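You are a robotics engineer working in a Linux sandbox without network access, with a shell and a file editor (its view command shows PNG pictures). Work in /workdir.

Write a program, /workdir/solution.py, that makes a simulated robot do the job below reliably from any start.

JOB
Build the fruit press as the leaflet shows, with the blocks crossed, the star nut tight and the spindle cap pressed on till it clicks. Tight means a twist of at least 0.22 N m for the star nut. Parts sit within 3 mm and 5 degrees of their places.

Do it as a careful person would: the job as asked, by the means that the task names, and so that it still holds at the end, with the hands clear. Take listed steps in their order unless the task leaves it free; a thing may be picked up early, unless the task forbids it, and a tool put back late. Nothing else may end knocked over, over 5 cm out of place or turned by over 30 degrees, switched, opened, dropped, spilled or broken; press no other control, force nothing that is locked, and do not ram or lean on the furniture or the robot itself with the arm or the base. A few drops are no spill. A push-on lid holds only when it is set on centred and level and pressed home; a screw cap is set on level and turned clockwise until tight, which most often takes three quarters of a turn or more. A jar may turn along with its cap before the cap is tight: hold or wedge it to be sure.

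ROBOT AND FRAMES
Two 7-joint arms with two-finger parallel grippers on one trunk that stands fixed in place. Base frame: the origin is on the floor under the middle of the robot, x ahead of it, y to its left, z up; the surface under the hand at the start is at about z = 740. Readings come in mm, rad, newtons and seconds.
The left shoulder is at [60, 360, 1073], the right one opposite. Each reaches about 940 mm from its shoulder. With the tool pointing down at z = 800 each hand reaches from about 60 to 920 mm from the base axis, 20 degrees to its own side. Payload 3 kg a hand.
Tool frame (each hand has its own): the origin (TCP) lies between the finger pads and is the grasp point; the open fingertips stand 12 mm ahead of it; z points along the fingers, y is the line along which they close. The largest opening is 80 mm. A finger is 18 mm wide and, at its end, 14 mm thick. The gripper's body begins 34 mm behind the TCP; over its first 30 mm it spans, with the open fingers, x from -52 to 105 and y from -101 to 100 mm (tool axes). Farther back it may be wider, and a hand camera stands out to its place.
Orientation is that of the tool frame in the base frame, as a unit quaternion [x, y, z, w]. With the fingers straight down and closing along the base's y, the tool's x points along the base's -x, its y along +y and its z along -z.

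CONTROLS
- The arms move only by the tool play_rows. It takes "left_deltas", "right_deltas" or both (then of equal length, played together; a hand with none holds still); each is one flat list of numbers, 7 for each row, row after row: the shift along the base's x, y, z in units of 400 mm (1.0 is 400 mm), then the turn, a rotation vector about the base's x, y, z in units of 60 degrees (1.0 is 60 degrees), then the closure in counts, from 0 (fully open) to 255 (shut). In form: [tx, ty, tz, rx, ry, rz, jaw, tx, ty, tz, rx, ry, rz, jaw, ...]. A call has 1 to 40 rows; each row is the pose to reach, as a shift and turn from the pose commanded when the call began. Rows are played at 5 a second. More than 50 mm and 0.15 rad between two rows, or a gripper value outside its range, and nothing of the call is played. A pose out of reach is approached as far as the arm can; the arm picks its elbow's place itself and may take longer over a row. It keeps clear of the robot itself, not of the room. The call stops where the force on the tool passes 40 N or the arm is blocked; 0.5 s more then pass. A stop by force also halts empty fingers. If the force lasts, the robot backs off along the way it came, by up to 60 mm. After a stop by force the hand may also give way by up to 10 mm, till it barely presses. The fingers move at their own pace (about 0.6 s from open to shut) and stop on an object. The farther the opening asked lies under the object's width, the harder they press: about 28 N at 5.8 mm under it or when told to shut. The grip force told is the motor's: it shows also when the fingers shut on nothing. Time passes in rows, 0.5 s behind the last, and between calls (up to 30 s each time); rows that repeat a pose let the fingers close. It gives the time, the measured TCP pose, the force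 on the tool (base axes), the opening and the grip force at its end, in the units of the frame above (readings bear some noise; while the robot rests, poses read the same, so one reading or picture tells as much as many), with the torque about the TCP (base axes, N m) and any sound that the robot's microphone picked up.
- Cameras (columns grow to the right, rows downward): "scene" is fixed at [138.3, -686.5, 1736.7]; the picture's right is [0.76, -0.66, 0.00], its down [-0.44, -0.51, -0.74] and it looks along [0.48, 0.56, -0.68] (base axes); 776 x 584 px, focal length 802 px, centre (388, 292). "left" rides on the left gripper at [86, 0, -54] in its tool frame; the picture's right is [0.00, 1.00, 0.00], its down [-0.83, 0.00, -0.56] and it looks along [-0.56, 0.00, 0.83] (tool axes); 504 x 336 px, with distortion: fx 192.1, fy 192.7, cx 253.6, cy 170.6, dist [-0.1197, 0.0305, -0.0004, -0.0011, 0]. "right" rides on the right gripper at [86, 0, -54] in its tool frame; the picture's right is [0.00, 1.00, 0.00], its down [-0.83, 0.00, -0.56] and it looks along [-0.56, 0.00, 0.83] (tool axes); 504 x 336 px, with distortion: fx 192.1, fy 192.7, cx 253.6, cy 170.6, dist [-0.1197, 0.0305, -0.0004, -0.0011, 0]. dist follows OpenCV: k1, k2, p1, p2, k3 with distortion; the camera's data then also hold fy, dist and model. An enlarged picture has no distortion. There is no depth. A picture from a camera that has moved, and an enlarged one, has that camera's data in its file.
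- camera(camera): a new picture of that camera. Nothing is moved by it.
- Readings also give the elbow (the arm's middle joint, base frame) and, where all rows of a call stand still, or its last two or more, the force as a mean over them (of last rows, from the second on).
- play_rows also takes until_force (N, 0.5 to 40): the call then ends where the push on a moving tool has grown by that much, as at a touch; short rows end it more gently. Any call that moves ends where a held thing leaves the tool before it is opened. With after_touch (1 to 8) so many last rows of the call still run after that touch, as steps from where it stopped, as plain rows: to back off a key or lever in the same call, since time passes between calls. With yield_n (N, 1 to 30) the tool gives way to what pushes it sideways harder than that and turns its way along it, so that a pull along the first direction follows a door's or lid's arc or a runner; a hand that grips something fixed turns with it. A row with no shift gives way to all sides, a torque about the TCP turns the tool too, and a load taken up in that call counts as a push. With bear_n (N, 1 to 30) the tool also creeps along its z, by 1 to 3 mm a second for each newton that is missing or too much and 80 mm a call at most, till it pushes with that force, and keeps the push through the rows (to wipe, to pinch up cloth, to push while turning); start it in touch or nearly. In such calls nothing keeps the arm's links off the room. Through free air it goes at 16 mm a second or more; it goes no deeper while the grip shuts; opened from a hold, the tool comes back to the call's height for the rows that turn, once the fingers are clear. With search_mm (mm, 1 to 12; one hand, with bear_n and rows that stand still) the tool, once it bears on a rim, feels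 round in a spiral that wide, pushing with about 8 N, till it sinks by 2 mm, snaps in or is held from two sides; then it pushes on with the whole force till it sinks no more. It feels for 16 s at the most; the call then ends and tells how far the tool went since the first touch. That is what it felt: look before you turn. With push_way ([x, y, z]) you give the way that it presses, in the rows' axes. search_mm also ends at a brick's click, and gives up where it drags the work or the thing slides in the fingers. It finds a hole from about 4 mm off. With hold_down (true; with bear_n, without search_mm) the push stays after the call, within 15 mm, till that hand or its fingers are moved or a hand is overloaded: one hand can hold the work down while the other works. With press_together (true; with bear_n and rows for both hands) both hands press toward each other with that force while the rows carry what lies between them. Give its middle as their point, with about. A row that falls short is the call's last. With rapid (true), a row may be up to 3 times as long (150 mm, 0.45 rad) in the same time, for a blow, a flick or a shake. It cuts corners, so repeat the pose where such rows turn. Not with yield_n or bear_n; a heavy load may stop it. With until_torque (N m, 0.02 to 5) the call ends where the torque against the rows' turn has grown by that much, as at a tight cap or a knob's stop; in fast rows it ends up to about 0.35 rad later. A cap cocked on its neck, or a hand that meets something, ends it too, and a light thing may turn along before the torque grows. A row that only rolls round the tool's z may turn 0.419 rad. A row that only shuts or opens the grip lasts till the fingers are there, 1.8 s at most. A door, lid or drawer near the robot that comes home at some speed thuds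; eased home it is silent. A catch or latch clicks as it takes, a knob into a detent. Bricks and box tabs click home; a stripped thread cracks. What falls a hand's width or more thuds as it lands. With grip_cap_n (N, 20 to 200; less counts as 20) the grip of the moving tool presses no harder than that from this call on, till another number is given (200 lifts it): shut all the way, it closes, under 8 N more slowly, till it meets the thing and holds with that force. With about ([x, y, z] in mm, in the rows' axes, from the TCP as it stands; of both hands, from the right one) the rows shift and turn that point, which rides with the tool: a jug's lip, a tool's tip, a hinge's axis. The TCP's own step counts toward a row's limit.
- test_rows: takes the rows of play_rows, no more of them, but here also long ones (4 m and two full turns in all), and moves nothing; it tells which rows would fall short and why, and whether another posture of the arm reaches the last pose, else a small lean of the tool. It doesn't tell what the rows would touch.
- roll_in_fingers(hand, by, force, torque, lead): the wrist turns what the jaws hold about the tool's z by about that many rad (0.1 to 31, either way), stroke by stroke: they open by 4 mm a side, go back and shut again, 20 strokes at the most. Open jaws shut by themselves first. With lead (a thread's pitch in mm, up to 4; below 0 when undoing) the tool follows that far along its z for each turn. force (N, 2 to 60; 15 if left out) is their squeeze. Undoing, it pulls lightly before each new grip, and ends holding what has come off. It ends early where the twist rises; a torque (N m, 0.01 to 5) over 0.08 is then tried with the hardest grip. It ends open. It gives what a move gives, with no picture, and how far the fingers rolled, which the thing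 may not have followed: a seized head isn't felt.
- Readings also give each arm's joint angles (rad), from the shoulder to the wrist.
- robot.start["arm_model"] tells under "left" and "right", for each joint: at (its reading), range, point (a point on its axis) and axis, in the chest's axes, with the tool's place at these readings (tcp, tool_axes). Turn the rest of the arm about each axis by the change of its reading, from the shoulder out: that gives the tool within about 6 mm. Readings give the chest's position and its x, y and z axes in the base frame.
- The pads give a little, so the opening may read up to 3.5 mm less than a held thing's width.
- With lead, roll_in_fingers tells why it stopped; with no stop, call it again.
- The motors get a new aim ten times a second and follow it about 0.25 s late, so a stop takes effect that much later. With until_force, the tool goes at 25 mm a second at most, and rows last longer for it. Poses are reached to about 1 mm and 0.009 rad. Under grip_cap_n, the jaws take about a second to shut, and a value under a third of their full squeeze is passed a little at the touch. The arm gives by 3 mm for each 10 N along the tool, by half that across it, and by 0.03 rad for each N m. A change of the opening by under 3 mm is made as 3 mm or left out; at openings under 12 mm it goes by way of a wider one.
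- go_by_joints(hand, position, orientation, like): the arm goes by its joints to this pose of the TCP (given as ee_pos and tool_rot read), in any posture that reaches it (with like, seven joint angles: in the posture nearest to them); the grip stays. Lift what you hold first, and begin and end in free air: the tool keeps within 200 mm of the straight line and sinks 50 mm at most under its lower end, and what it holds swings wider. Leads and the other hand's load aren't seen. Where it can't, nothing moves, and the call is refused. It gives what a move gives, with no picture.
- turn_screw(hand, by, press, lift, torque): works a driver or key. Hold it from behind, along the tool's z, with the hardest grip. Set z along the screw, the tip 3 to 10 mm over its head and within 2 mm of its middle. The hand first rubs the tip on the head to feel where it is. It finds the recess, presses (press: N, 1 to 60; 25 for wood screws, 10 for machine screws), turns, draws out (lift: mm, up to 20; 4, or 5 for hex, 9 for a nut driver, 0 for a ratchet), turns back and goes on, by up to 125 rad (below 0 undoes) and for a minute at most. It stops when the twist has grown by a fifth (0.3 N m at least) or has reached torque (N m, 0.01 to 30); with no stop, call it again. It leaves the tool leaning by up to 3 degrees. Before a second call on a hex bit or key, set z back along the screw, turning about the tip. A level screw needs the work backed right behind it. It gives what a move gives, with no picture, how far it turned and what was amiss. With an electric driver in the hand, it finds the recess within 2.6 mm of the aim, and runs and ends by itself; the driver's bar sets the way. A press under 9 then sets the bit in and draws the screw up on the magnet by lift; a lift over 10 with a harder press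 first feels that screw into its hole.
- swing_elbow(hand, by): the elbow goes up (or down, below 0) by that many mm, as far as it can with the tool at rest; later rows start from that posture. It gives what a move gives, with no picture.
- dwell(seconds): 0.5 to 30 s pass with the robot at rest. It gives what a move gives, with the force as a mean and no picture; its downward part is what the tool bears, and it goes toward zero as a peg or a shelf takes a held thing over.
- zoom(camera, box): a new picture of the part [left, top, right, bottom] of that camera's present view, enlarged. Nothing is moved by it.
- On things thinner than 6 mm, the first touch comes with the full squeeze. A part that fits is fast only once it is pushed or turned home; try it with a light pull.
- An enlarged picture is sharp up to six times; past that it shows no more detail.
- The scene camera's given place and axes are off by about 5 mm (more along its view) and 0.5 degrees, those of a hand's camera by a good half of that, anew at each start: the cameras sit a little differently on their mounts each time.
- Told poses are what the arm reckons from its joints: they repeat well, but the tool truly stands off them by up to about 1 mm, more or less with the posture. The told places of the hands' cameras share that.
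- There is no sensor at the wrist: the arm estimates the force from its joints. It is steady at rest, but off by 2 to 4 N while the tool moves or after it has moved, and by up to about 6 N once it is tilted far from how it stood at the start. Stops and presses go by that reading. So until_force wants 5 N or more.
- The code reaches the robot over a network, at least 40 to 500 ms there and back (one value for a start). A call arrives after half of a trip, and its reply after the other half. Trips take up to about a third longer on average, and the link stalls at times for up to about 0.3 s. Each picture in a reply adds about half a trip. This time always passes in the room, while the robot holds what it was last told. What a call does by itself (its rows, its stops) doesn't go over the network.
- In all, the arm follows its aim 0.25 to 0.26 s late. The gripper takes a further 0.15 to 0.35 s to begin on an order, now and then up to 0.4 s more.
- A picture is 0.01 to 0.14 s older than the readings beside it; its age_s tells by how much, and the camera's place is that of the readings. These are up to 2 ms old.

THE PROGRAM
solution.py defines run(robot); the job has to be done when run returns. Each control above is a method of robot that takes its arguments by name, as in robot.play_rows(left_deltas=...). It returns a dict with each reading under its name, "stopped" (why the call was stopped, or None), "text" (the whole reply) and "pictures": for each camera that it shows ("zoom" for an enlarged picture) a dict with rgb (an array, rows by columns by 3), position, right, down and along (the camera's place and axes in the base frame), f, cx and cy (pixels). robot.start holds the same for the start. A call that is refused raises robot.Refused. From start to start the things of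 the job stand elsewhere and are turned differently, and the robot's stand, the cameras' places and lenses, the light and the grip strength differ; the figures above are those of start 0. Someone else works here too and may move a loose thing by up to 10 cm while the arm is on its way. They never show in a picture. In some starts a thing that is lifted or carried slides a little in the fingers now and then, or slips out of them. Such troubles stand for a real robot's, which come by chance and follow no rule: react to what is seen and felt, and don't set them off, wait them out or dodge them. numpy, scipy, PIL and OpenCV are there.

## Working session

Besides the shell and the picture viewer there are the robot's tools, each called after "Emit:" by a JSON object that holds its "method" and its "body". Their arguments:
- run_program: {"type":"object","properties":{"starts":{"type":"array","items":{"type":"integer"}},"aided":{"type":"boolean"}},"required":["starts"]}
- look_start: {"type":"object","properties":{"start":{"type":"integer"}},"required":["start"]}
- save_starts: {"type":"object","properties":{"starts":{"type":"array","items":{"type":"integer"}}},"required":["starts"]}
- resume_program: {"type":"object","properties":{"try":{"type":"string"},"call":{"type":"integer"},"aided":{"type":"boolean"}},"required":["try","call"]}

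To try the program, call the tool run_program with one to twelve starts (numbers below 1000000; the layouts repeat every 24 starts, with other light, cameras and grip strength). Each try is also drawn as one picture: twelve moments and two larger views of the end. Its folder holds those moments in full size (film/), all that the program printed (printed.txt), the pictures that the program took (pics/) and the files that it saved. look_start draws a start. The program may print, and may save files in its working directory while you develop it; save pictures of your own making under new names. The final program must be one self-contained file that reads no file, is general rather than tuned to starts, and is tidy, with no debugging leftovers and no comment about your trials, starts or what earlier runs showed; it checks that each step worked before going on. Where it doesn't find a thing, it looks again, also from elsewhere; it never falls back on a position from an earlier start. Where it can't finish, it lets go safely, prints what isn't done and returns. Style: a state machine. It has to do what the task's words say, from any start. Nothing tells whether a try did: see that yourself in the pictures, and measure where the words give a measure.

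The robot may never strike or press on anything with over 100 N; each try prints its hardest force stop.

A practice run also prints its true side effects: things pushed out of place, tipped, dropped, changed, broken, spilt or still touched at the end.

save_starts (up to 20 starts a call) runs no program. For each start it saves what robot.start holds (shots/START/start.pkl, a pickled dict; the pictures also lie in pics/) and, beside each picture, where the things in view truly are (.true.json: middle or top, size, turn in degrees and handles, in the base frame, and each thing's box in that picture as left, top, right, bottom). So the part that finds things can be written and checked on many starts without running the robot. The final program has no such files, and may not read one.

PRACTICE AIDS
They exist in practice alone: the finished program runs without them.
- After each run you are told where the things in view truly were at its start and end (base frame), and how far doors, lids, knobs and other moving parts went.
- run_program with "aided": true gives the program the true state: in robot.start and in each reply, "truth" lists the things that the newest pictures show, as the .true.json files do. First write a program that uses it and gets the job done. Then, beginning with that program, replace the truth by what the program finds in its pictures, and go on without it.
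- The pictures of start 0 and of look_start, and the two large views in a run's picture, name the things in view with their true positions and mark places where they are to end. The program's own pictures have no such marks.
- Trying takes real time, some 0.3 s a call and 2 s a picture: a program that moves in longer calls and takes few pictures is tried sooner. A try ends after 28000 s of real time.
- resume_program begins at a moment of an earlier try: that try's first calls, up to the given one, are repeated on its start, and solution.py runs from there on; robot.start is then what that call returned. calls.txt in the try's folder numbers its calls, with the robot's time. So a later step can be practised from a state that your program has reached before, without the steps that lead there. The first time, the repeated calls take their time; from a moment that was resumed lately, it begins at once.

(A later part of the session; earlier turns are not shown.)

```bash
cd /workdir; cat src/h_*.py; cat dev/hooks.py
```

```text
# ---------------------------------------------------------------------------------------------
# The state machine

class State(Enum):
    SURVEY = auto()
    CHOOSE = auto()
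    CALIBRATE = auto()
    PICK = auto()
    SET_DOWN = auto()
    INSERT = auto()
    VERIFY = auto()
    TIGHTEN = auto()
    PRESS = auto()
    RECOVER = auto()
    INSPECT = auto()
    LEAVE = auto()
    DONE = auto()


LOOKOUTS = [[("left", 660, 400), ("left", 660, 130), ("right", 660, -130), ("right", 660, -380)],
            [("left", 790, 400), ("left", 790, 130)],
            [("left", 570, 400), ("left", 570, 130)],
            [("right", 790, -130), ("right", 790, -380), ("right", 570, -130), ("right", 570, -380)]]
CALIBRATION_POSES = [(-170, 34), (-185, 8), (-115, 18), (-55, 0), (0, -18), (55, 0)]    # turn and lean, degrees
FRAME_OUTLINE = np.vstack([at_height(circle(68, 12), RING_TOP), (0, 0, SPINDLE_TOP)])
CLEAR_HEIGHT = 1010.0


class Builder:
    def __init__(self, robot):
        self.robot = robot
        self.arms = {side: Arm(robot, side) for side in ("left", "right")}
        self.bench = Bench()
        self.planner = Planner(self.bench, list(self.arms.values()))
        self.frame_goal = None
        self.arranged = False
        self.job = None
        self.held = None            # pose of the job's thing in the tool, while the jaws hold it
        self.trouble = None
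        self.patience = 20          # how many more setbacks and detours are put up with
        self.surveys = self.strokes = 0
        self.state = State.SURVEY

    def run(self):
        while self.state is not State.DONE:
            try:
                self.state = getattr(self, self.state.name.lower())()
            except (Trouble, self.robot.Refused) as trouble:
                print(f"{self.state.name.lower()}: {trouble}")
                self.trouble = trouble
                self.patience -= 1
                self.state = State.RECOVER if self.patience > -5 else State.DONE
        self.report()

    def report(self):
        bench = self.bench
        undone = [f"a {step.kind.name} is not in place" for step in STEPS if step not in bench.built]
        undone += ["the star nut is not tight"] * (not bench.tight) + ["the cap has not clicked"] * (not bench.clicked)
        print("Not done: " + "; ".join(undone) if undone else "The fruit press is built.")

    # Moving about

    def travel(self, arm, goal):
        """Up, across and down to the goal, clear of all that is known."""
        load = self.job.thing if self.held is not None and arm is self.job.arm else None
        relief, start = self.bench.relief(without=load), arm.tool
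        skin = hand_skin(arm.opening) if load is None else np.vstack([hand_skin(arm.width), apply(self.held, load.kind.skin)])
        level = 0.0
        for step in (start, *arm.between(start, goal, pace=15.0)):
            points = np.vstack([apply(step, skin), arm.forearm(step)])
            level = max(level, step[2, 3] + max(relief.overlap(points, 12), TABLE + 30 - points[:, 2].min()) + 15)
        rise, fall = (shift(z=level - end[2, 3]) @ end if end[2, 3] < level else None for end in (start, goal))
        arm.go(*(corner for corner in (rise, goal if fall is None else fall) if corner is not None))
        arm.raise_elbow()
        if fall is not None:
            arm.go(goal)

    def take_turn(self, arm):
        """Gets the other arm out of the way."""
        for other in self.arms.values():
            if other is not arm and apart(other.tool, other.rest)[0] > 30:
                self.travel(other, other.rest)

    def let_go(self):
        self.job.arm.set_opening(self.job.grip.width + self.job.grip.slack)
        self.held = None

    def holds(self, thing):
        return self.held is not None and thing is self.job.thing

    # Looking

    def sight(self, view, thing, reach, rise, screens=()):
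        """Brings the pose of a standing thing up to date."""
        kind, bench = thing.kind, self.bench
        hidden_by = [(other.kind.shape, other.pose) for other in bench.things()
                     if other is not thing and not self.holds(other) and apart(other.pose, thing.pose)[0] < 220]
        twist = min(0.2, reach / 50) if kind.period else 0.0
        sighting = view.locate(kind.shape, thing.pose, reach, rise, twist, [*hidden_by, *screens], 4 if reach > 5 else 1)
        if sighting.score < 0.75 * kind.least:
            raise Trouble(f"the {kind.name} is not where it was", missing=thing)
        thing.pose = sighting.pose

    def look_at(self, arm, thing, reach, rise, screens=()):
        outline = FRAME_OUTLINE if thing.kind is FRAME_KIND else thing.kind.shape.bounds
        points = apply(thing.pose, outline)
        view = arm.look(np.vstack([points + reach + 3, points - reach - 3]), least=45.0)
        self.sight(view, thing, reach, rise, screens)
        return view

    def sight_held(self, view):
        """Brings the pose of the thing in the jaws up to date, if it has slid."""
        kind, guess = self.job.thing.kind, view.tool @ self.held
        screens = [(part.kind.shape, part.pose) for part in self.bench.press()]
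        kept = view.fit(kind.shape, guess, view.tool, (0.7, 0.5, 0.7, 0.005, 0.01, 0.005), screens)
        slides = lattice(x=span(7, 0.7), z=span(7, 0.7), ry=span(0.24, 0.03))
        guess = view.sweep(kind.shape, guess, view.tool, slides, screens, 1.5)[0]
        slid = view.fit(kind.shape, guess, view.tool, (1.5, 0.7, 1.5, 0.01, 0.03, 0.01), screens)
        if max(kept.score, slid.score) < 0.35:
            raise Trouble(f"the {kind.name} doesn't show in the jaws")
        if slid.score > kept.score + 0.15:
            self.held = inv(view.tool) @ slid.pose

    def sight_seat(self, view, part, lifts, twist):
        """Finds how high a part sits on the spindle or in its slot, and how it is turned. Tells if it shows at all."""
        shape, axes = part.kind.shape, part.pose
        screens = [(other.kind.shape, other.pose) for other in self.bench.press() if other is not part]
        steps = lattice(z=np.arange(*lifts, 0.5), rz=span(twist, 0.02))
        sighting = max((view.fit(shape, guess, axes, (0.15, 0.15, 2, 0.003, 0.003, 0.03 if twist else 1e-5), screens)
                        for guess in view.sweep(shape, axes, axes, steps, screens, 1.5, 2)), key=lambda found: found.score)
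        change = inv(axes) @ sighting.pose
        part.seat = part.seat @ upright((0, 0, change[2, 3]), yaw_of(change))
        return sighting.score > 0.6 * part.kind.least

    def align(self, lift, reach):
        """Looks at the frame and the held part together; gives the tool pose that has the part so far over its seat."""
        job, frame = self.job, self.bench.frame
        shape, where = job.thing.kind.shape, job.arm.tool @ self.held
        view = job.arm.look(np.vstack([apply(frame.pose, FRAME_OUTLINE), apply(where, shape.bounds)]))
        self.sight_held(view)
        self.sight(view, frame, reach, 2, [(shape, view.tool @ self.held)])
        return shift(z=lift) @ frame.pose @ job.target @ inv(self.held)

    # States

    def survey(self):
        """Looks over the table from above till all that is needed is found; each time from other spots."""
        bench, views = self.bench, []
        nudge = turned((min(self.surveys, 1) * 35, 0), 2.4 * self.surveys)
        self.surveys += 1
        bench.room[:] = 0
        for lookouts in LOOKOUTS:
            for side, *spot in lookouts:
                arm = self.arms[side]
                self.take_turn(arm)
                if self.held is None:
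                    arm.opening = FULL_OPENING
                self.travel(arm, arm.vantage(np.append(spot + nudge, TABLE), PI, rad(34), 400))
                views.append(arm.look(apply(arm.tool @ CAMERA_IN_TOOL, [(-300, -270, 400), (300, 170, 400)])))
                bench.note_room(views[-1])
            if bench.frame.pose is None:
                bench.find_frame(views)
            if bench.rack.pose is None:
                bench.find_rack(views)
            if bench.frame.pose is not None and bench.rack.pose is not None:
                bench.find_parts(views)
                views = []
                if not any(bench.lacking(step.kind) for step in STEPS):
                    break
        return State.CHOOSE

    def choose(self):
        bench = self.bench
        if self.held is not None:
            return State.INSERT if self.job.step else State.SET_DOWN
        if self.patience <= 0:
            return State.LEAVE
        if bench.frame.pose is None or bench.rack.pose is None:
            self.patience -= 4
            return State.SURVEY
        if NUT_STEP in bench.built and not bench.tight:
            return State.TIGHTEN
        if len(bench.built) == len(STEPS):
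            return State.INSPECT if bench.clicked else State.PRESS
        wanted = next(step.kind for step in STEPS if step not in bench.built)
        if not any(thing.kind is wanted for thing in bench.loose):
            print(f"no {wanted.name} is in sight")
            self.patience -= 4
            return State.SURVEY
        self.job = None
        if not self.arranged and wanted not in (NUT, CAP):
            if self.frame_goal is None:
                self.frame_goal = self.planner.frame_place()
            self.job = self.planner.arranging_job(self.frame_goal)
            self.arranged = self.job is None
        self.job = self.job or self.planner.next_job()
        self.take_turn(self.job.arm)
        return State.PICK if self.job.arm.calibrated else State.CALIBRATE

    def calibrate(self):
        """Finds how the camera sits on its mount, from pictures of the frame taken all round."""
        arm, frame, views = self.job.arm, self.bench.frame, []
        for turn, lean in CALIBRATION_POSES:
            middle = apply(frame.pose, (0, 0, RING_TOP))
            self.travel(arm, arm.vantage(middle, arm.bearing(middle) + arm.sense * rad(turn), rad(lean), 215, aside=35))
            views.append((self.look_at(arm, frame, 18, 10), frame.pose))
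        marks = np.vstack([at_height(circle(60, 4), RING_TOP), (0, 0, SPINDLE_TOP)])
        for _ in range(2):
            fits = [view.fit(FRAME, where, shift(*apply(where, (0, 0, RING_TOP))), (5, 5, 5, 0.03, 0.03, 0.03)).pose
                    for view, where in views]
            seen = [apply(inv(view.camera) @ where, marks) for (view, _), where in zip(views, fits)]

            def misses(amounts):
                mount, where = pose(amounts[:3], amounts[3:6]), frame.pose @ upright(amounts[6:9], amounts[9])
                return np.ravel([apply(view.told @ mount, points) - apply(where, marks) for (view, _), points in zip(views, seen)])

            amounts = least_squares(misses, np.zeros(10), loss="soft_l1", x_scale=[1, 1, 1, 0.01, 0.01, 0.01, 1, 1, 1, 0.01]).x
            error = np.sqrt(np.mean(misses(amounts) ** 2))
            if error > 1.5:
                raise Trouble("the pictures of the frame don't agree")
            arm.mount, frame.pose = pose(amounts[:3], amounts[3:6]), frame.pose @ upright(amounts[6:9], amounts[9])
            views = [(View(view.picture, arm.mount, view.width), frame.pose) for view, _ in views]
        arm.calibrated = True
        return State.CHOOSE

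    def pick(self):
        job = self.job
        arm, thing, grip = job.arm, job.thing, job.grip
        arm.opening = min(grip.width + grip.slack, FULL_OPENING)
        self.travel(arm, shift(z=HOVER) @ thing.pose @ job.grasp)
        self.look_at(arm, thing, 15, 0 if thing.kind is STAVE else 10)
        clear = thing.kind.skin[:, 2].max() + 5 - apply(job.grasp, hand_skin(arm.opening))[:, 2].min()
        arm.go(shift(z=min(clear, HOVER)) @ thing.pose @ job.grasp, pace=20.0)
        self.look_at(arm, thing, 4, 0 if thing.kind is STAVE else 2)
        goal = thing.pose @ job.grasp
        arm.settle(shift(z=arm.tool[2, 3] - goal[2, 3]) @ goal, within=0.8)
        if arm.move(goal, pace=4.0, until_force=8) and apart(arm.tool, goal)[0] > 2.5:
            raise Trouble(f"the fingers met something over the {thing.kind.name}")
        self.look_at(arm, thing, 3, 0 if thing.kind is STAVE else 1)
        arm.settle(thing.pose @ job.grasp, within=0.6)
        arm.set_opening(0)
        if not arm.spans(grip.width):
            raise Trouble(f"the jaws missed the {thing.kind.name}", missing=thing)
        self.held = inv(arm.tool) @ thing.pose
        self.held[1, 3] = inv(job.grasp)[1, 3]
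        arm.go(shift(z=26) @ arm.tool, pace=8.0)
        return State.INSERT if job.step else State.SET_DOWN

    def set_down(self):
        job = self.job
        arm, thing = job.arm, job.thing
        self.take_turn(arm)
        self.travel(arm, shift(z=22) @ job.target @ inv(self.held))
        if thing.kind is not FRAME_KIND:
            self.sight_held(arm.look(apply(arm.tool @ self.held, thing.kind.shape.bounds)))
            arm.go(shift(z=14) @ job.target @ inv(self.held), pace=10.0)
        touched = arm.move(shift(z=-16) @ job.target @ inv(self.held), pace=2.0, until_force=20 if thing.kind is FRAME_KIND else 6)
        if not touched or not arm.spans(job.grip.width):
            raise Trouble(f"the {thing.kind.name} has not come to stand")
        landed = arm.tool @ self.held
        thing.pose = upright(place_of(landed), yaw_of(landed))
        self.let_go()
        self.patience -= 1
        arm.go(shift(z=45) @ arm.tool, pace=15.0)
        self.look_at(arm, thing, 6, 4)
        return State.CHOOSE

    def insert(self):
        job = self.job
        arm, step = job.arm, job.step
        entry = step.entry - step.seat[2, 3]
        self.take_turn(arm)
        self.travel(arm, shift(z=entry + 22) @ self.bench.frame.pose @ job.target @ inv(self.held))
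        goal = self.align(entry + 3, 8)
        arm.go(goal, pace=10.0)
        goal = self.align(entry + 3, 2)
        arm.settle(goal, within=0.6)
        if step is CAP_STEP:
            return State.PRESS
        seat = shift(z=-entry - 3) @ goal
        if not arm.move(shift(z=-8) @ goal, pace=1.0, until_force=9):
            arm.move(shift(z=step.slide or -2.5) @ seat, pace=4.0, until_force=9)
        if arm.tool[2, 3] - seat[2, 3] > step.slide + 6:
            raise Trouble(f"the {step.kind.name} doesn't go in")
        self.let_go()
        return State.VERIFY

    def verify(self):
        """Looks at the part aslant; one that isn't seated is taken up again."""
        job, bench = self.job, self.bench
        arm, kind, part = job.arm, job.thing.kind, Fitted(job.thing.kind, bench.frame, job.target)
        job.thing.pose = part.pose
        top = apply(part.pose, (0, 0, kind.skin[:, 2].max()))
        top[2] = max(top[2], apply(bench.frame.pose, (0, 0, RING_TOP))[2])
        self.travel(arm, arm.vantage(top, yaw_of(arm.tool), rad(8), 190))
        view = self.look_at(arm, bench.frame, 3, 2, [(kind.shape, part.pose)])
        if not self.sight_seat(view, part, (-4, 25), 0.16 if kind.period else 0):
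            raise Trouble(f"the {kind.name} doesn't show in the press", missing=job.thing)
        job.thing.pose = part.pose
        lift, turn = apart(job.target, part.seat)
        if lift > 5 or (turn > rad(3.5) and kind is not NUT):
            print(f"the {kind.name} is {lift:.0f} mm and {np.degrees(turn):.0f} degrees off its seat")
            self.patience -= 1
            return State.PICK if self.patience > 0 else State.LEAVE
        bench.loose.remove(job.thing)
        bench.built[job.step] = part
        return State.CHOOSE

    def tighten(self):
        """One stroke on the star nut. It is tight when the hand's twist falls far enough as the jaws let go."""
        bench, nut = self.bench, self.bench.built[NUT_STEP]
        self.strokes += 1
        if self.strokes > 24:
            return State.LEAVE
        hold = self.planner.wrench_hold(nut)
        arm, grasp = hold.arm, inv(nut.pose) @ hold.pose @ WRENCH.tool
        self.take_turn(arm)
        arm.opening = WRENCH.width + WRENCH.slack
        self.travel(arm, shift(z=35) @ nut.pose @ grasp)
        if not self.sight_seat(self.look_at(arm, bench.frame, 3, 2), nut, (-3, 3), 0.3):
            raise Trouble("the star nut doesn't show on the spindle")
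        arm.go(nut.pose @ grasp, pace=10.0)
        arm.settle(nut.pose @ grasp, within=0.6)
        arm.set_opening(0)
        if not arm.spans(WRENCH.width):
            raise Trouble("the jaws missed the star nut")
        arm.go(shift(z=-1) @ arm.tool)
        axis, start, height = place_of(nut.pose), arm.tool, nut.seat[2, 3] - NUT_HOME
        if arm.screw(axis, arm.clockwise_room(start) - 0.5, LEAD, 0.04 if height < 3.5 else 0.2, until_torque=0.4):
            for _ in range(10):
                if arm.torque[2] < 0.6:
                    arm.screw(axis, rad(2), LEAD, 0.04)
        twist, turn = arm.torque[2], arm.heading(start) - arm.heading(arm.tool)
        arm.set_opening(WRENCH.width + WRENCH.slack)
        nut.seat = nut.seat @ upright((0, 0, -LEAD * turn / (2 * PI)), -turn)
        bench.tight = twist - arm.torque[2] > 0.4 and nut.seat[2, 3] < NUT_HOME + 2.5
        return State.CHOOSE

    def press(self):
        job = self.job
        arm = job.arm
        for force in (6, 10, 10, 10):
            arm.move(shift(z=-20) @ arm.tool, pace=1.0, until_force=force)
            print(inv(self.bench.frame.pose) @ arm.tool @ self.held, arm.force, arm.reply["text"][-300:])
            arm.look(apply(arm.tool @ self.held, CAP.shape.bounds))
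        self.let_go()
        self.bench.clicked = True
        return State.VERIFY

    def recover(self):
        """Gets the hands clear, then tries again, puts the load back or looks for what is missing."""
        bench, job, missing = self.bench, self.job, getattr(self.trouble, "missing", None)
        if self.held is not None and not job.arm.spans(job.grip.width):
            self.held, missing = None, job.thing
        for arm in self.arms.values():
            if arm.opening == 0 and self.held is None:
                arm.set_opening(arm.width + 10)
            if arm.tool[2, 3] < CLEAR_HEIGHT - 5 and not self.holds(bench.frame):
                arm.move(shift(z=CLEAR_HEIGHT - arm.tool[2, 3]) @ arm.tool, pace=15.0)
        if self.held is not None:
            job.tries += 1
            if job.tries > 2 or self.patience <= 0:
                job.step, job.target = None, job.thing.pose
        if missing is None:
            return State.CHOOSE
        bench.forget(missing)
        if missing is bench.frame:
            self.frame_goal, self.arranged = None, False
        return State.SURVEY

    def inspect(self):
        return State.LEAVE

    def leave(self):
        """Takes both hands well clear of the press."""
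        left, right = self.arms.values()
        self.take_turn(right)
        for arm in (right, left):
            self.travel(arm, arm.home)
        return State.DONE


def run(robot):
    Builder(robot).run()


# ======== development harness ========
import pickle, sys, types, os, io, time
np.set_printoptions(suppress=True, linewidth=200, precision=2)
def P(T): return '(%.1f %.1f %.1f|%.1f %.1f %.1f)' % (*place_of(T), *np.degrees(rotvec_of(T)))
_G = globals()
def _table():
    t = {}
    for n, v in _G.items():
        if isinstance(v, type) and v.__module__ == __name__ or isinstance(v, Shape): t['g:' + n] = v
        if isinstance(v, Kind):
            t['k:' + n] = v; t['s:' + n] = v.shape
            for i, g in enumerate(v.grips): t['p:%s:%d' % (n, i)] = g
    for i, s in enumerate(STEPS): t['t:%d' % i] = s
    t['w'] = WRENCH
    for s in State: t['e:' + s.name] = s
    return t
class Spy:
    def __init__(self, robot): self._r = robot; self.n = 0; self.start = robot.start; self.Refused = robot.Refused; self.t = 0
    def __getattr__(self, name):
        f = getattr(self._r, name)
        def call(**k):
            self.n += 1
            r = f(**k)
            if 't' in r: self.t = r['t']
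            if name == 'play_rows':
                s = 'left' if 'left_deltas' in k else 'right'
                o = {a: b for a, b in k.items() if 'deltas' not in a}
                snd = r.get('sound') or r.get('sounds') or ''
                LOG('  #%d t%.0f %s rows %d %s -> %s F%s T%s w%.1f g%.0f E%s %s %s' % (self.n, self.t, s[0], len(k[s + '_deltas']) // 7, o or '', r[s + '_ee_pos'], r[s + '_contact_force'], r[s + '_ft_torque'], r[s + '_grip_width'], r[s + '_grip_force'], np.round(r[s + '_elbow']).astype(int), (r['stopped'] or '')[:70].replace('stopped in ', '').replace('the force on the tool changed by as much as was asked', 'touch'), snd))
                x = [k + ': ' + str(v) for k, v in r.items() if not k.startswith(('left', 'right', 'chest', 'stopped', 'text', 'pictures')) and k != 't']; x and LOG('    EXTRA', x)
            elif name == 'zoom': r['pictures']['zoom']['n'] = self.n
            else: LOG('  #%d' % self.n, name, k, r[k.get('hand', 'left') + '_elbow'], r['stopped'] or '', [k + ': ' + str(v) for k, v in r.items() if not k.startswith(('left', 'right', 'chest', 'stopped', 'text', 'pictures'))])
            return r
        return call
KEYS = set()
_log = open('log.txt', 'w', buffering=1)
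def LOG(*a): _log.write(' '.join(map(str, a)) + '\n')
_print = print
def print(*a): _print(*a); LOG('!!', *a)
def dump(b, path):
    t = {id(v): k for k, v in _table().items()}; t[id(b.robot)] = 'robot'
    for a in b.arms.values(): t[id(a.lens)] = 'lens:' + a.side
    class Pk(pickle.Pickler):
        def persistent_id(self, o): return t.get(id(o))
    b.trouble = b.trouble and Trouble(str(b.trouble), getattr(b.trouble, 'missing', None))
    room = b.bench.room; b.bench.room = room.astype(np.float16)
    with open(path, 'wb') as f: Pk(f).dump(b)
    b.bench.room = room
def load(robot, path):
    t = _table(); t['robot'] = robot
    for s, l in pickle.load(open(os.path.dirname(path) + '/lens.pkl', 'rb')).items(): t['lens:' + s] = l
    class Up(pickle.Unpickler):
        def persistent_load(self, k): return t[k]
    b = Up(open(path, 'rb')).load(); b.bench.room = b.bench.room.astype(float)
    return b
def name_of(shape): return next((v.name for v in _G.values() if isinstance(v, Kind) and v.shape is shape), 'x').split()[0]
_fit = View.fit
QUIET = [False]; HELD = []
_sh = Builder.sight_held
def sight_held(self, view, *a, **k):
    HELD.append(view.tool @ self.held); h = self.held
    pickle.dump((self.job.thing.kind.name, self.held, self.bench.frame.pose, [(STEPS.index(s), p.seat) for s, p in self.bench.built.items()]), open('ov/%04d.held' % view.picture['n'], 'wb'))
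    try: return _sh(self, view, *a, **k)
    finally:
        HELD.clear()
        if self.held is not h: LOG('!! SLID', P(inv(h) @ self.held))
Builder.sight_held = sight_held
def fit(self, shape, start, axes, spread, screens=(), **k):
    r = _fit(self, shape, start, axes, spread, screens, **k)
    n = self.picture.get('n')
    if not QUIET[0] and n:
        LOG('    fit #%d %s %.2f %s' % (n, name_of(shape), r.score, P(r.pose)), *(['d', (place_of(r.pose) - place_of(HELD[0] if HELD else start)).round(1), np.degrees(rotvec_of(inv(HELD[0] if HELD else start) @ r.pose)).round(1)] if HELD else []))
        if not hasattr(self, 'ov'): self.ov = cv2.resize(np.ascontiguousarray(self.picture['rgb'][..., ::-1]), None, fx=2, fy=2, interpolation=cv2.INTER_CUBIC)
        for p in self.pixels(apply(r.pose, self.edges_of(shape, r.pose, screens)[0])):
            cv2.circle(self.ov, tuple(np.round((2 * p + .5) * 16).astype(int)), 14, (0, 255, 0) if shape is FRAME else (255, 0, 255), -1, cv2.LINE_AA, 4)
        cv2.imwrite('ov/%04d.jpg' % n, self.ov)
    return r
View.fit = fit
_ss = Builder.sight_seat
def sight_seat(self, view, part, *a):
    h = part.seat; r = _ss(self, view, part, *a); LOG('   SEAT', part.kind.name, r, P(part.seat), P(inv(h) @ part.seat)); return r
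Builder.sight_seat = sight_seat
def quiet(cls, name):
    f = getattr(cls, name)
    def g(*a, **k):
        q = QUIET[0]; QUIET[0] = True
        try: return f(*a, **k)
        finally: QUIET[0] = q
    setattr(cls, name, g)
for _n in ('find_frame', 'find_rack', 'find_parts'): quiet(Bench, _n)
_look = Arm.look
def look(self, *a, **k):
    v = _look(self, *a, **k)
    pickle.dump((v.picture, self.mount, self.width), open('ov/%04d.pkl' % v.picture['n'], 'wb'))
    return v
Arm.look = look
def traced(name):
    f = getattr(Builder, name)
    def g(self):
        dump(self, 'st/%04d_%s.pkl' % (self.robot.n, name))
        j = self.job
        LOG('== %s #%d t%.0f cpu%.0f' % (name.upper(), self.robot.n, self.robot.t, time.process_time()), *((j.thing.kind.name, j.arm.side, 'grip', j.thing.kind.grips.index(j.grip), P(j.thing.pose), '->', P(j.target), 'cost %.1f' % j.cost) if j and name == 'pick' else ()))
        if STOP(self): return State.DONE
        r = f(self)
        if name == 'calibrate': LOG('   mount', P(self.job.arm.mount), 'frame', P(self.bench.frame.pose))
        if name == 'survey': LOG('   found', [(x.kind.name, np.round(place_of(x.pose)).astype(int).tolist()) for x in self.bench.things() if x.kind is not STAVE])
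        return r
    setattr(Builder, name, g)
RESUME = None
STOP = lambda b: False
#CONFIG
for _s in State:
    if hasattr(Builder, _s.name.lower()): traced(_s.name.lower())
def run(robot):
    spy = Spy(robot); os.makedirs('ov', exist_ok=True); os.makedirs('st', exist_ok=True)
    if RESUME:
        b = load(spy, RESUME); spy.n = int(os.path.basename(RESUME)[:4])
    else: b = Builder(spy)
    pickle.dump({s: a.lens for s, a in b.arms.items()}, open('st/lens.pkl', 'wb'))
    b.run()
    _print('built', len(b.bench.built), 'calls', spy.n, 't', spy.t)
```

View /workdir/start0/pics/000_scene.png

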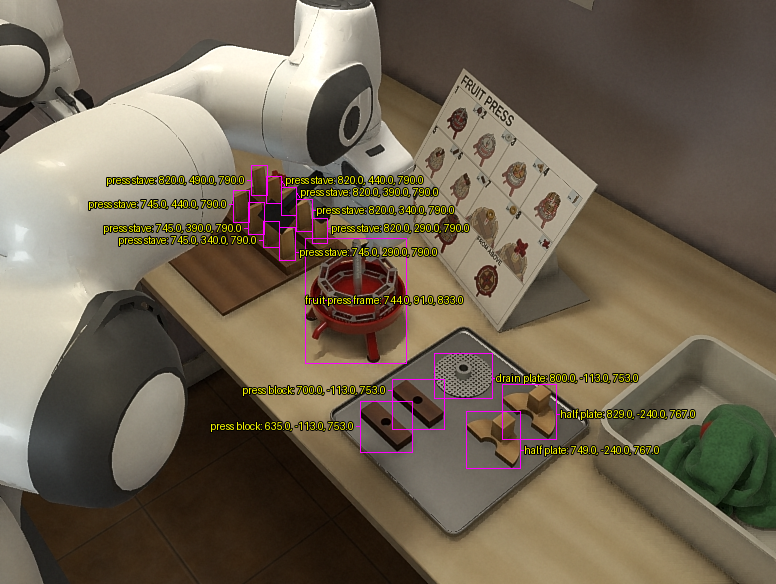

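```bash
cd /workdir; sed -n 1,140p runs/021_start2/log.txt | cut -c1-220 | tail -90; cat dev/show.py dev/p1.py; ls dev shots
```

```text
    fit #19 frame 0.92 (746.7 -17.0 740.5|-0.1 0.1 -101.3)
    fit #21 frame 0.89 (747.0 -16.8 740.2|-0.1 0.0 -101.3)
    fit #23 frame 0.95 (746.8 -16.8 740.2|-0.1 0.1 -101.3)
   mount (1.0 -1.2 -12.1|0.4 0.1 -0.4) frame (747.0 -16.9 740.3|-0.0 0.0 -101.3)
== CHOOSE #23 t81 cpu47
== PICK #23 t81 cpu47 frame right grip 2 (747.0 -16.9 740.3|-0.0 0.0 -101.3) -> (646.5 -19.5 742.0|0.0 0.0 -101.5) cost 0.0
  #24 t93 r rows 23  -> [744.8, -14.8, 969.0] F[-1.0, -0.9, -1.0] T[0.11, -0.18, 0.21] w43.9 g0 E[ 268 -173 1242]  
  #25 t94 r rows 3  -> [743.9, -15.8, 967.0] F[0.0, -0.6, -3.2] T[0.03, -0.25, 0.12] w43.9 g0 E[ 258 -183 1262]  
    fit #26 frame 0.98 (746.4 -16.8 740.5|-0.0 0.0 -101.3)
    fit #26 frame 0.98 (746.4 -16.8 740.5|-0.0 0.0 -101.3)
    fit #26 frame 0.98 (746.4 -16.8 740.5|-0.0 0.0 -101.3)
    fit #26 frame 0.98 (746.4 -16.8 740.5|-0.0 0.0 -101.3)
  #27 t103 r rows 3  -> [745.1, -16.3, 946.7] F[0.8, 1.8, -1.8] T[-0.15, -0.08, 0.07] w43.9 g0 E[ 263 -181 1256]  
    fit #28 frame 0.97 (746.3 -16.8 740.7|-0.0 0.0 -101.3)
  #29 t107 r rows 11 {'until_force': 8} -> [745.3, -16.7, 907.9] F[0.0, -0.9, -2.4] T[0.06, -0.17, 0.22] w43.9 g0 E[ 271 -175 1240]  
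    fit #30 frame 0.96 (746.3 -16.8 741.1|-0.0 0.0 -101.3)
  #31 t108 r rows 2  -> [744.6, -15.6, 907.3] F[0.4, 0.7, -1.1] T[0.0, -0.09, 0.08] w43.9 g0 E[ 271 -173 1239]  
  #32 t110 r rows 2  -> [745.6, -16.1, 907.7] F[0.7, -0.1, -1.6] T[-0.01, -0.12, 0.07] w43.9 g0 E[ 271 -174 1239]  
  #33 t111 r rows 2  -> [744.1, -15.9, 907.6] F[2.0, 0.5, -2.7] T[-0.14, -0.08, 0.07] w43.9 g0 E[ 270 -175 1241]  
  #34 t112 r rows 3  -> [744.4, -15.6, 907.7] F[3.3, 2.4, -3.0] T[-0.21, -0.11, 0.07] w13.8 g28 E[ 271 -175 1240]  
  #35 t115 r rows 5  -> [744.1, -16.0, 933.7] F[-0.8, 1.7, -27.6] T[-0.22, -0.36, -0.12] w13.8 g28 E[ 265 -179 1252]  
== SET_DOWN #35 t115 cpu55
  #36 t118 r rows 6  -> [645.9, -18.8, 952.6] F[0.1, 1.6, -25.6] T[-0.17, -0.13, 0.01] w13.5 g28 E[ 200 -197 1318]  
  #37 t120 r rows 2  -> [642.7, -18.4, 929.6] F[-0.1, -0.3, -24.8] T[-0.01, -0.18, 0.11] w13.5 g28 E[ 205 -190 1312]  
  #38 t124 r rows 20 {'until_force': 20} -> [643.9, -18.1, 909.7] F[1.4, 0.9, -18.7] T[-0.01, 0.08, 0.1] w13.5 g28 E[ 211 -184 1303] row 16 (right hand): the force on the tool changed by as mu 
  #39 t126 r rows 3  -> [643.5, -18.4, 908.5] F[0.9, 0.1, -0.9] T[0.0, -0.11, 0.05] w43.7 g0 E[ 212 -184 1302]  
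  #40 t128 r rows 5  -> [643.8, -19.7, 953.7] F[0.0, 0.6, -2.2] T[-0.05, -0.24, 0.02] w43.7 g0 E[ 201 -200 1320]  
    fit #41 frame 0.95 (645.6 -19.8 740.6|-0.0 -0.0 -103.9)
    fit #41 frame 0.95 (645.6 -19.8 740.6|-0.0 -0.0 -103.9)
    fit #41 frame 0.95 (645.6 -19.8 740.6|-0.0 -0.0 -103.9)
    fit #41 frame 0.96 (645.6 -19.8 740.6|-0.0 -0.0 -103.9)
== CHOOSE #41 t128 cpu56
== PICK #41 t128 cpu56 drain plate right grip 0 (788.3 -246.5 742.0|0.0 0.0 -0.0) -> (0.0 0.0 59.5|-0.0 0.0 120.0) cost 0.8
  #42 t133 r rows 10  -> [785.9, -243.2, 957.7] F[-2.0, 1.0, -0.7] T[-0.13, -0.29, 0.19] w35.6 g0 E[ 282 -213 1263]  
  #43 t135 r rows 5  -> [785.2, -242.2, 823.8] F[-0.4, 0.4, -2.4] T[-0.2, -0.19, 0.11] w35.6 g0 E[ 313 -195 1196]  
    fit #44 drain 0.91 (795.1 -248.4 743.6|0.0 -0.0 -0.0)
    fit #44 drain 0.91 (795.1 -248.4 743.6|0.0 -0.0 -0.0)
    fit #44 drain 0.90 (795.1 -248.4 743.3|0.0 0.0 0.0)
    fit #44 drain 0.91 (795.1 -248.4 743.5|0.0 -0.0 -0.0)
  #45 t137 r rows 3  -> [791.9, -245.3, 784.6] F[-0.1, -0.9, -0.1] T[0.11, -0.03, 0.13] w35.6 g0 E[ 327 -197 1167]  
    fit #46 drain 0.83 (795.0 -248.6 744.4|0.0 -0.0 -0.0)
  #47 t139 r rows 6 {'until_force': 8} -> [792.2, -245.9, 766.3] F[0.4, -0.5, 0.1] T[0.04, -0.1, 0.19] w35.6 g0 E[ 331 -197 1155]  
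    fit #48 drain 0.84 (795.2 -248.6 744.4|0.0 -0.0 -0.0)
  #49 t141 r rows 3  -> [792.2, -245.9, 766.4] F[-0.2, -0.5, 1.1] T[0.02, -0.02, 0.22] w24.2 g28 E[ 331 -197 1155]  
  #50 t143 r rows 5  -> [792.2, -245.7, 792.0] F[0.0, -0.3, -2.9] T[-0.05, -0.17, 0.1] w24.2 g28 E[ 324 -195 1171]  
== INSERT #50 t143 cpu57
  #51 t147 r rows 14  -> [641.9, -17.4, 970.9] F[0.6, -0.2, -2.1] T[-0.01, -0.09, 0.06] w24.2 g28 E[ 188 -173 1309]  
    fit #52 drain 0.85 (645.5 -20.1 949.2|-0.4 -0.1 16.2) d [ 0.  -0.2  0.1] [-0.5 -0.2 -0. ]
    fit #52 drain 0.88 (645.5 -20.2 949.1|-0.8 -0.3 16.2) d [ 0.1 -0.3  0. ] [-0.9 -0.4  0. ]
    fit #52 frame 0.97 (645.6 -19.6 738.6|-0.0 -0.0 -103.9)
    fit #52 frame 0.93 (645.6 -19.6 738.6|-0.0 -0.0 -103.4)
    fit #52 frame 0.96 (645.6 -19.5 738.8|-0.0 -0.0 -105.1)
    fit #52 frame 0.94 (645.3 -19.4 740.1|-0.0 -0.0 -102.1)
  #53 t149 r rows 4  -> [642.4, -17.5, 950.2] F[-0.7, 0.3, -2.7] T[-0.11, -0.27, 0.21] w24.2 g28 E[ 192 -167 1301]  
    fit #54 drain 0.84 (645.8 -20.3 928.5|-0.3 -0.0 16.2) d [ 0.  -0.2  0.1] [-0.4 -0.2 -0. ]
    fit #54 drain 0.82 (645.8 -20.3 928.5|-0.5 -0.2 16.2) d [ 0.1 -0.2  0. ] [-0.6 -0.3 -0. ]
    fit #54 frame 0.98 (645.6 -19.5 739.9|-0.0 0.0 -103.8)
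  #55 t151 r rows 2  -> [641.9, -16.3, 951.3] F[0.0, 0.4, -3.0] T[-0.11, -0.12, 0.02] w24.2 g28 E[ 189 -164 1300]  
  #56 t152 r rows 2  -> [642.3, -16.9, 950.3] F[-0.1, -0.6, -3.1] T[-0.05, -0.26, 0.15] w24.2 g28 E[ 190 -165 1300]  
  #57 t154 r rows 9 {'until_force': 9} -> [642.0, -17.2, 943.2] F[0.0, 0.0, -3.1] T[-0.09, -0.2, 0.21] w24.2 g28 E[ 192 -163 1298]  
  #58 t160 r rows 24 {'until_force': 9} -> [642.2, -17.1, 852.3] F[1.2, -0.5, -2.1] T[-0.04, 0.02, 0.09] w24.2 g29 E[ 210 -133 1254]  
  #59 t162 r rows 3  -> [642.3, -17.1, 852.2] F[1.2, -0.5, -1.3] T[-0.04, 0.02, 0.07] w35.1 g0 E[ 210 -133 1254]  
== VERIFY #59 t162 cpu58
  #60 t164 r rows 10  -> [647.7, -22.2, 960.4] F[1.0, 0.0, -2.5] T[-0.04, 0.04, 0.03] w35.1 g0 E[ 229 -215 1312]  
    fit #61 frame 0.92 (646.0 -19.7 740.6|-0.0 0.0 -103.9)
    fit #61 drain 0.85 (645.9 -20.1 799.0|0.1 0.0 16.1)
    fit #61 drain 0.41 (646.0 -19.8 813.5|0.1 0.0 16.1)
   SEAT drain plate True (0.0 0.0 58.4|-0.0 0.0 120.0) (0.0 -0.0 -1.1|-0.0 -0.0 0.0)
== CHOOSE #61 t164 cpu58
== PICK #61 t164 cpu58 half plate right grip 0 (726.0 -376.9 742.0|-0.0 0.0 -84.7) -> (-0.0 0.0 63.5|-0.0 0.0 180.0) cost 2.0
  #62 t170 r rows 19  -> [748.7, -375.3, 955.7] F[-0.8, -0.1, -0.3] T[-0.01, -0.08, 0.05] w27.0 g0 E[ 336 -289 1233]  
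  #63 t172 r rows 4  -> [748.5, -374.6, 850.0] F[-0.5, -1.1, -1.4] T[0.0, 0.01, 0.08] w27.0 g0 E[ 353 -279 1193]  
    fit #64 half 0.12 (728.0 -360.6 753.8|0.0 -0.0 -82.8)
    fit #64 half 0.05 (714.3 -357.7 744.4|-0.0 0.0 -87.6)
    fit #64 half 0.06 (714.6 -360.7 747.7|-0.0 0.0 -80.5)
    fit #64 half 0.12 (728.0 -360.6 753.8|0.0 -0.0 -82.8)
!! pick: the half plate is not where it was
== RECOVER #64 t172 cpu66
  #65 t183 r rows 12  -> [748.6, -374.1, 1012.4] F[0.5, -1.6, -2.0] T[0.18, 0.07, -0.12] w27.0 g0 E[ 331 -295 1244]  
== SURVEY #65 t183 cpu66
  #66 t186 r rows 13  -> [427.3, -459.5, 1061.1] F[1.2, -1.6, -0.5] T[0.17, 0.14, -0.01] w27.0 g0 E[ -42 -509 1345]  
  #67 swing_elbow {'hand': 'right', 'by': 44.086728783514104} [-31.1, -398.1, 1383.9]  ['t: 187.6']
  #68 t191 l rows 14  -> [595.1, 423.9, 1047.7] F[-0.4, 0.5, 2.1] T[-0.21, 0.06, -0.13] w80.1 g0 E[  86  397 1396]  
  #70 t194 l rows 8  -> [594.7, 153.3, 1046.2] F[1.7, 0.2, 0.6] T[-0.18, 0.18, -0.12] w80.1 g0 E[ 120  338 1393]  
  #72 t198 l rows 14  -> [431.0, 460.3, 1060.6] F[0.5, -2.0, 0.9] T[0.28, -0.04, -0.09] w80.1 g0 E[ -23  378 1388]  
  #73 t202 r rows 14  -> [592.0, -105.9, 1049.1] F[0.9, 0.2, -1.9] T[-0.07, -0.27, 0.13] w80.1 g0 E[ 131 -327 1390]  
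  #75 t204 r rows 8  -> [593.3, -355.7, 1048.4] F[-0.7, 0.8, -1.5] T[-0.07, -0.27, 0.06] w80.1 g0 E[  85 -388 1397]  
   found [('frame', [646, -20, 741]), ('drain plate', [646, -20, 799]), ('rack', [761, 246, 750]), ('half plate', [804, -370, 742]), ('block', [691, -260, 742]), ('block', [628, -261, 742]), ('star nut', [591, 348, 750])
== CHOOSE #76 t204 cpu68
== PICK #76 t204 cpu68 half plate right grip 0 (725.9 -298.4 742.0|-0.0 -0.0 -85.9) -> (-0.0 0.0 63.5|-0.0 0.0 180.0) cost 2.0
# show.py run cols scale n1 n2 ...   (overlay if there is one; prefix r for raw)
import sys,pickle,cv2,numpy as np,os,glob
run=glob.glob('/workdir/runs/'+sys.argv[1]+'*')[0];cols=int(sys.argv[2]);sc=float(sys.argv[3]);ims=[]
for a in sys.argv[4:]:
    n=int(a.lstrip('r'));f=f'{run}/ov/{n:04d}'
    im=cv2.imread(f+'.jpg') if a[0]!='r' and os.path.exists(f+'.jpg') else pickle.load(open(f+'.pkl','rb'))[0]['rgb'][...,::-1]
    im=cv2.resize(np.ascontiguousarray(im),(int(504*sc),int(336*sc)),interpolation=cv2.INTER_CUBIC if sc*504>im.shape[1] else cv2.INTER_AREA)
    cv2.putText(im,str(n),(3,14),0,.5,(0,255,255),1);ims.append(im)
while len(ims)%cols: ims.append(ims[0]*0)
cv2.imwrite('/workdir/dev/m.png',np.vstack([np.hstack(ims[i:i+cols]) for i in range(0,len(ims),cols)]))
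exec(open('/workdir/dev/lib.py').read())
class Rb: pass
rb=Rb();rb.start=pickle.load(open(glob.glob('/workdir/shots/*/start.pkl')[0],'rb'))
K={k.name:k for k in (FRAME_KIND,RACK_KIND,DRAIN,HALF_PLATE,STAVE,BLOCK,WASHER,NUT,CAP)}
for s in map(int,sys.argv[1:]):
    d=pickle.load(open(f'/workdir/dev/bench{s}.pkl','rb'))
    b=Bench();b.room=d[-1];T=[Thing(K[n],p) for n,p in d[:-1]];b.frame,b.rack,b.loose=T[0],T[1],T[2:]
    if b.lacking(NUT): b.loose.append(Thing(NUT,upright((543,400,742),.75)))
    arms=[Arm(rb,'left'),Arm(rb,'right')];pl=Planner(b,arms);t=time.time()
    goal=pl.frame_place();print('START',s,P(b.frame.pose),P(goal),'%.1fs'%(time.time()-t))
    while len(b.built)<len(STEPS):
        t=time.time()
        try: j=pl.arranging_job(goal) or pl.next_job()
        except Trouble as e: print(e);break
        g=j.thing.kind.grips.index(j.grip)
        if j.thing.kind is not STAVE or j.cost>2: print('  ',j.thing.kind.name,j.arm.side,g,P(j.thing.pose),'->','seat' if j.step else P(j.target),'cost %.1f %.1fs'%(j.cost,time.time()-t))
        if j.step: b.loose.remove(j.thing);b.built[j.step]=Fitted(j.thing.kind,b.frame,shift(z=-11*(j.step is NUT_STEP))@j.target)
        else: j.thing.pose=j.target
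dev:
base.py
bench0.pkl
bench1.pkl
bench3.pkl
bench9.pkl
c1.py
c2.py
det.pkl
e1.py
e2.py
e3.py
e4.py
ed.py
g1.pkl
g1.py
g2.pkl
g2.py
g3.py
g4.pkl
g4.py
g5.py
g6.py
gfit.py
hooks.py
leaf.png
lib.py
m.png
m2.png
mk.sh
mont.py
p1.py
s.sh
show.py
stitch.py
t.py
tools.py
v1.py
v2.py
v3.py
v4.py
v5.py
x1.py
x2.py
x3.py

shots:
0
1
10
11
2
3
4
5
6
7
8
9
```

```bash
cd /workdir; grep -n "SLID" runs/021_*/log.txt | cut -c1-200; grep -A3 -E "fit #(168|170|395|397) stave" runs/021_start2/log.txt | cut -c1-200 | head -30; python dev/show.py 021_start2 2 1.5 r168 r170 168 170
```

```text
runs/021_start2/log.txt:332:!! SLID (-18.2 0.4 -3.6|0.3 11.6 -0.1)
runs/021_start2/log.txt:347:!! SLID (-0.2 0.6 -0.3|0.3 0.0 0.2)
runs/021_start2/log.txt:564:!! SLID (-17.5 1.1 -3.9|0.8 11.2 0.3)
runs/021_start2/log.txt:580:!! SLID (0.2 -1.5 2.4|-0.9 0.1 -1.0)
runs/021_start2/log.txt:692:!! SLID (-1.0 0.1 -6.6|0.4 -3.2 0.1)
    fit #168 stave 0.84 (595.8 10.3 876.5|-0.1 0.4 57.9) d [-0.4  0.1  0.5] [0.1 0.3 0. ]
    fit #168 stave 0.84 (595.8 10.5 878.2|0.0 0.4 57.9) d [-0.4  0.4  2.3] [0.2 0.2 0.1]
    fit #168 frame 0.92 (644.1 -20.7 740.3|-0.0 0.0 -104.2)
    fit #168 frame 0.92 (644.1 -20.7 740.3|-0.0 0.0 -104.2)
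    fit #168 frame 0.92 (644.1 -20.7 740.3|-0.0 0.0 -104.2)
--
    fit #170 stave 0.72 (596.2 11.1 857.5|0.3 0.2 57.9) d [-0.4  0.7  0.8] [ 0.3 -0.1  0. ]
    fit #170 stave 0.92 (586.6 -4.7 853.2|-5.7 10.9 57.5) d [-10.1 -15.2  -3.6] [ 0.3 11.6 -0.1]
!! SLID (-18.2 0.4 -3.6|0.3 11.6 -0.1)
    fit #170 frame 0.92 (644.4 -20.5 740.5|-0.0 0.0 -104.3)
  #171 t428 l rows 3  -> [596.5, 8.0, 938.8] F[0.2, 1.4, 1.3] T[-0.24, 0.1, -0.44] w7.5 g28 E[ 227  189 1296]  
--
    fit #395 stave 0.81 (588.9 -26.4 875.2|0.0 0.8 93.7) d [-0.3 -0.8 -0.4] [ 0.6  0.4 -0.1]
    fit #395 stave 0.89 (588.9 -26.4 872.3|1.8 -1.0 94.1) d [-0.3 -0.8 -3.3] [ 0.4 -1.9  0.4]
    fit #395 frame 0.93 (644.8 -20.6 740.4|-0.0 0.0 -104.2)
    fit #395 frame 0.94 (644.9 -20.6 740.3|-0.0 0.0 -104.2)
    fit #395 frame 0.93 (644.9 -20.6 740.3|-0.0 0.0 -104.2)
--
    fit #397 stave 0.65 (588.9 -23.3 856.4|0.1 -0.4 93.8) d [ 0.5  0.8 -0.4] [-0.2 -0.4 -0. ]
    fit #397 stave 0.92 (588.3 -25.1 850.2|2.8 -2.0 93.9) d [-0.1 -1.  -6.6] [ 0.4 -3.2  0.1]
!! SLID (-1.0 0.1 -6.6|0.4 -3.2 0.1)
    fit #397 frame 0.92 (644.8 -20.4 740.6|-0.0 0.0 -104.3)
  #398 t798 l rows 2  -> [588.5, -20.5, 940.5] F[1.0, 1.1, 0.4] T[-0.01, -0.08, -0.32] w7.5 g28 E[ 308  220 1232]  
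```

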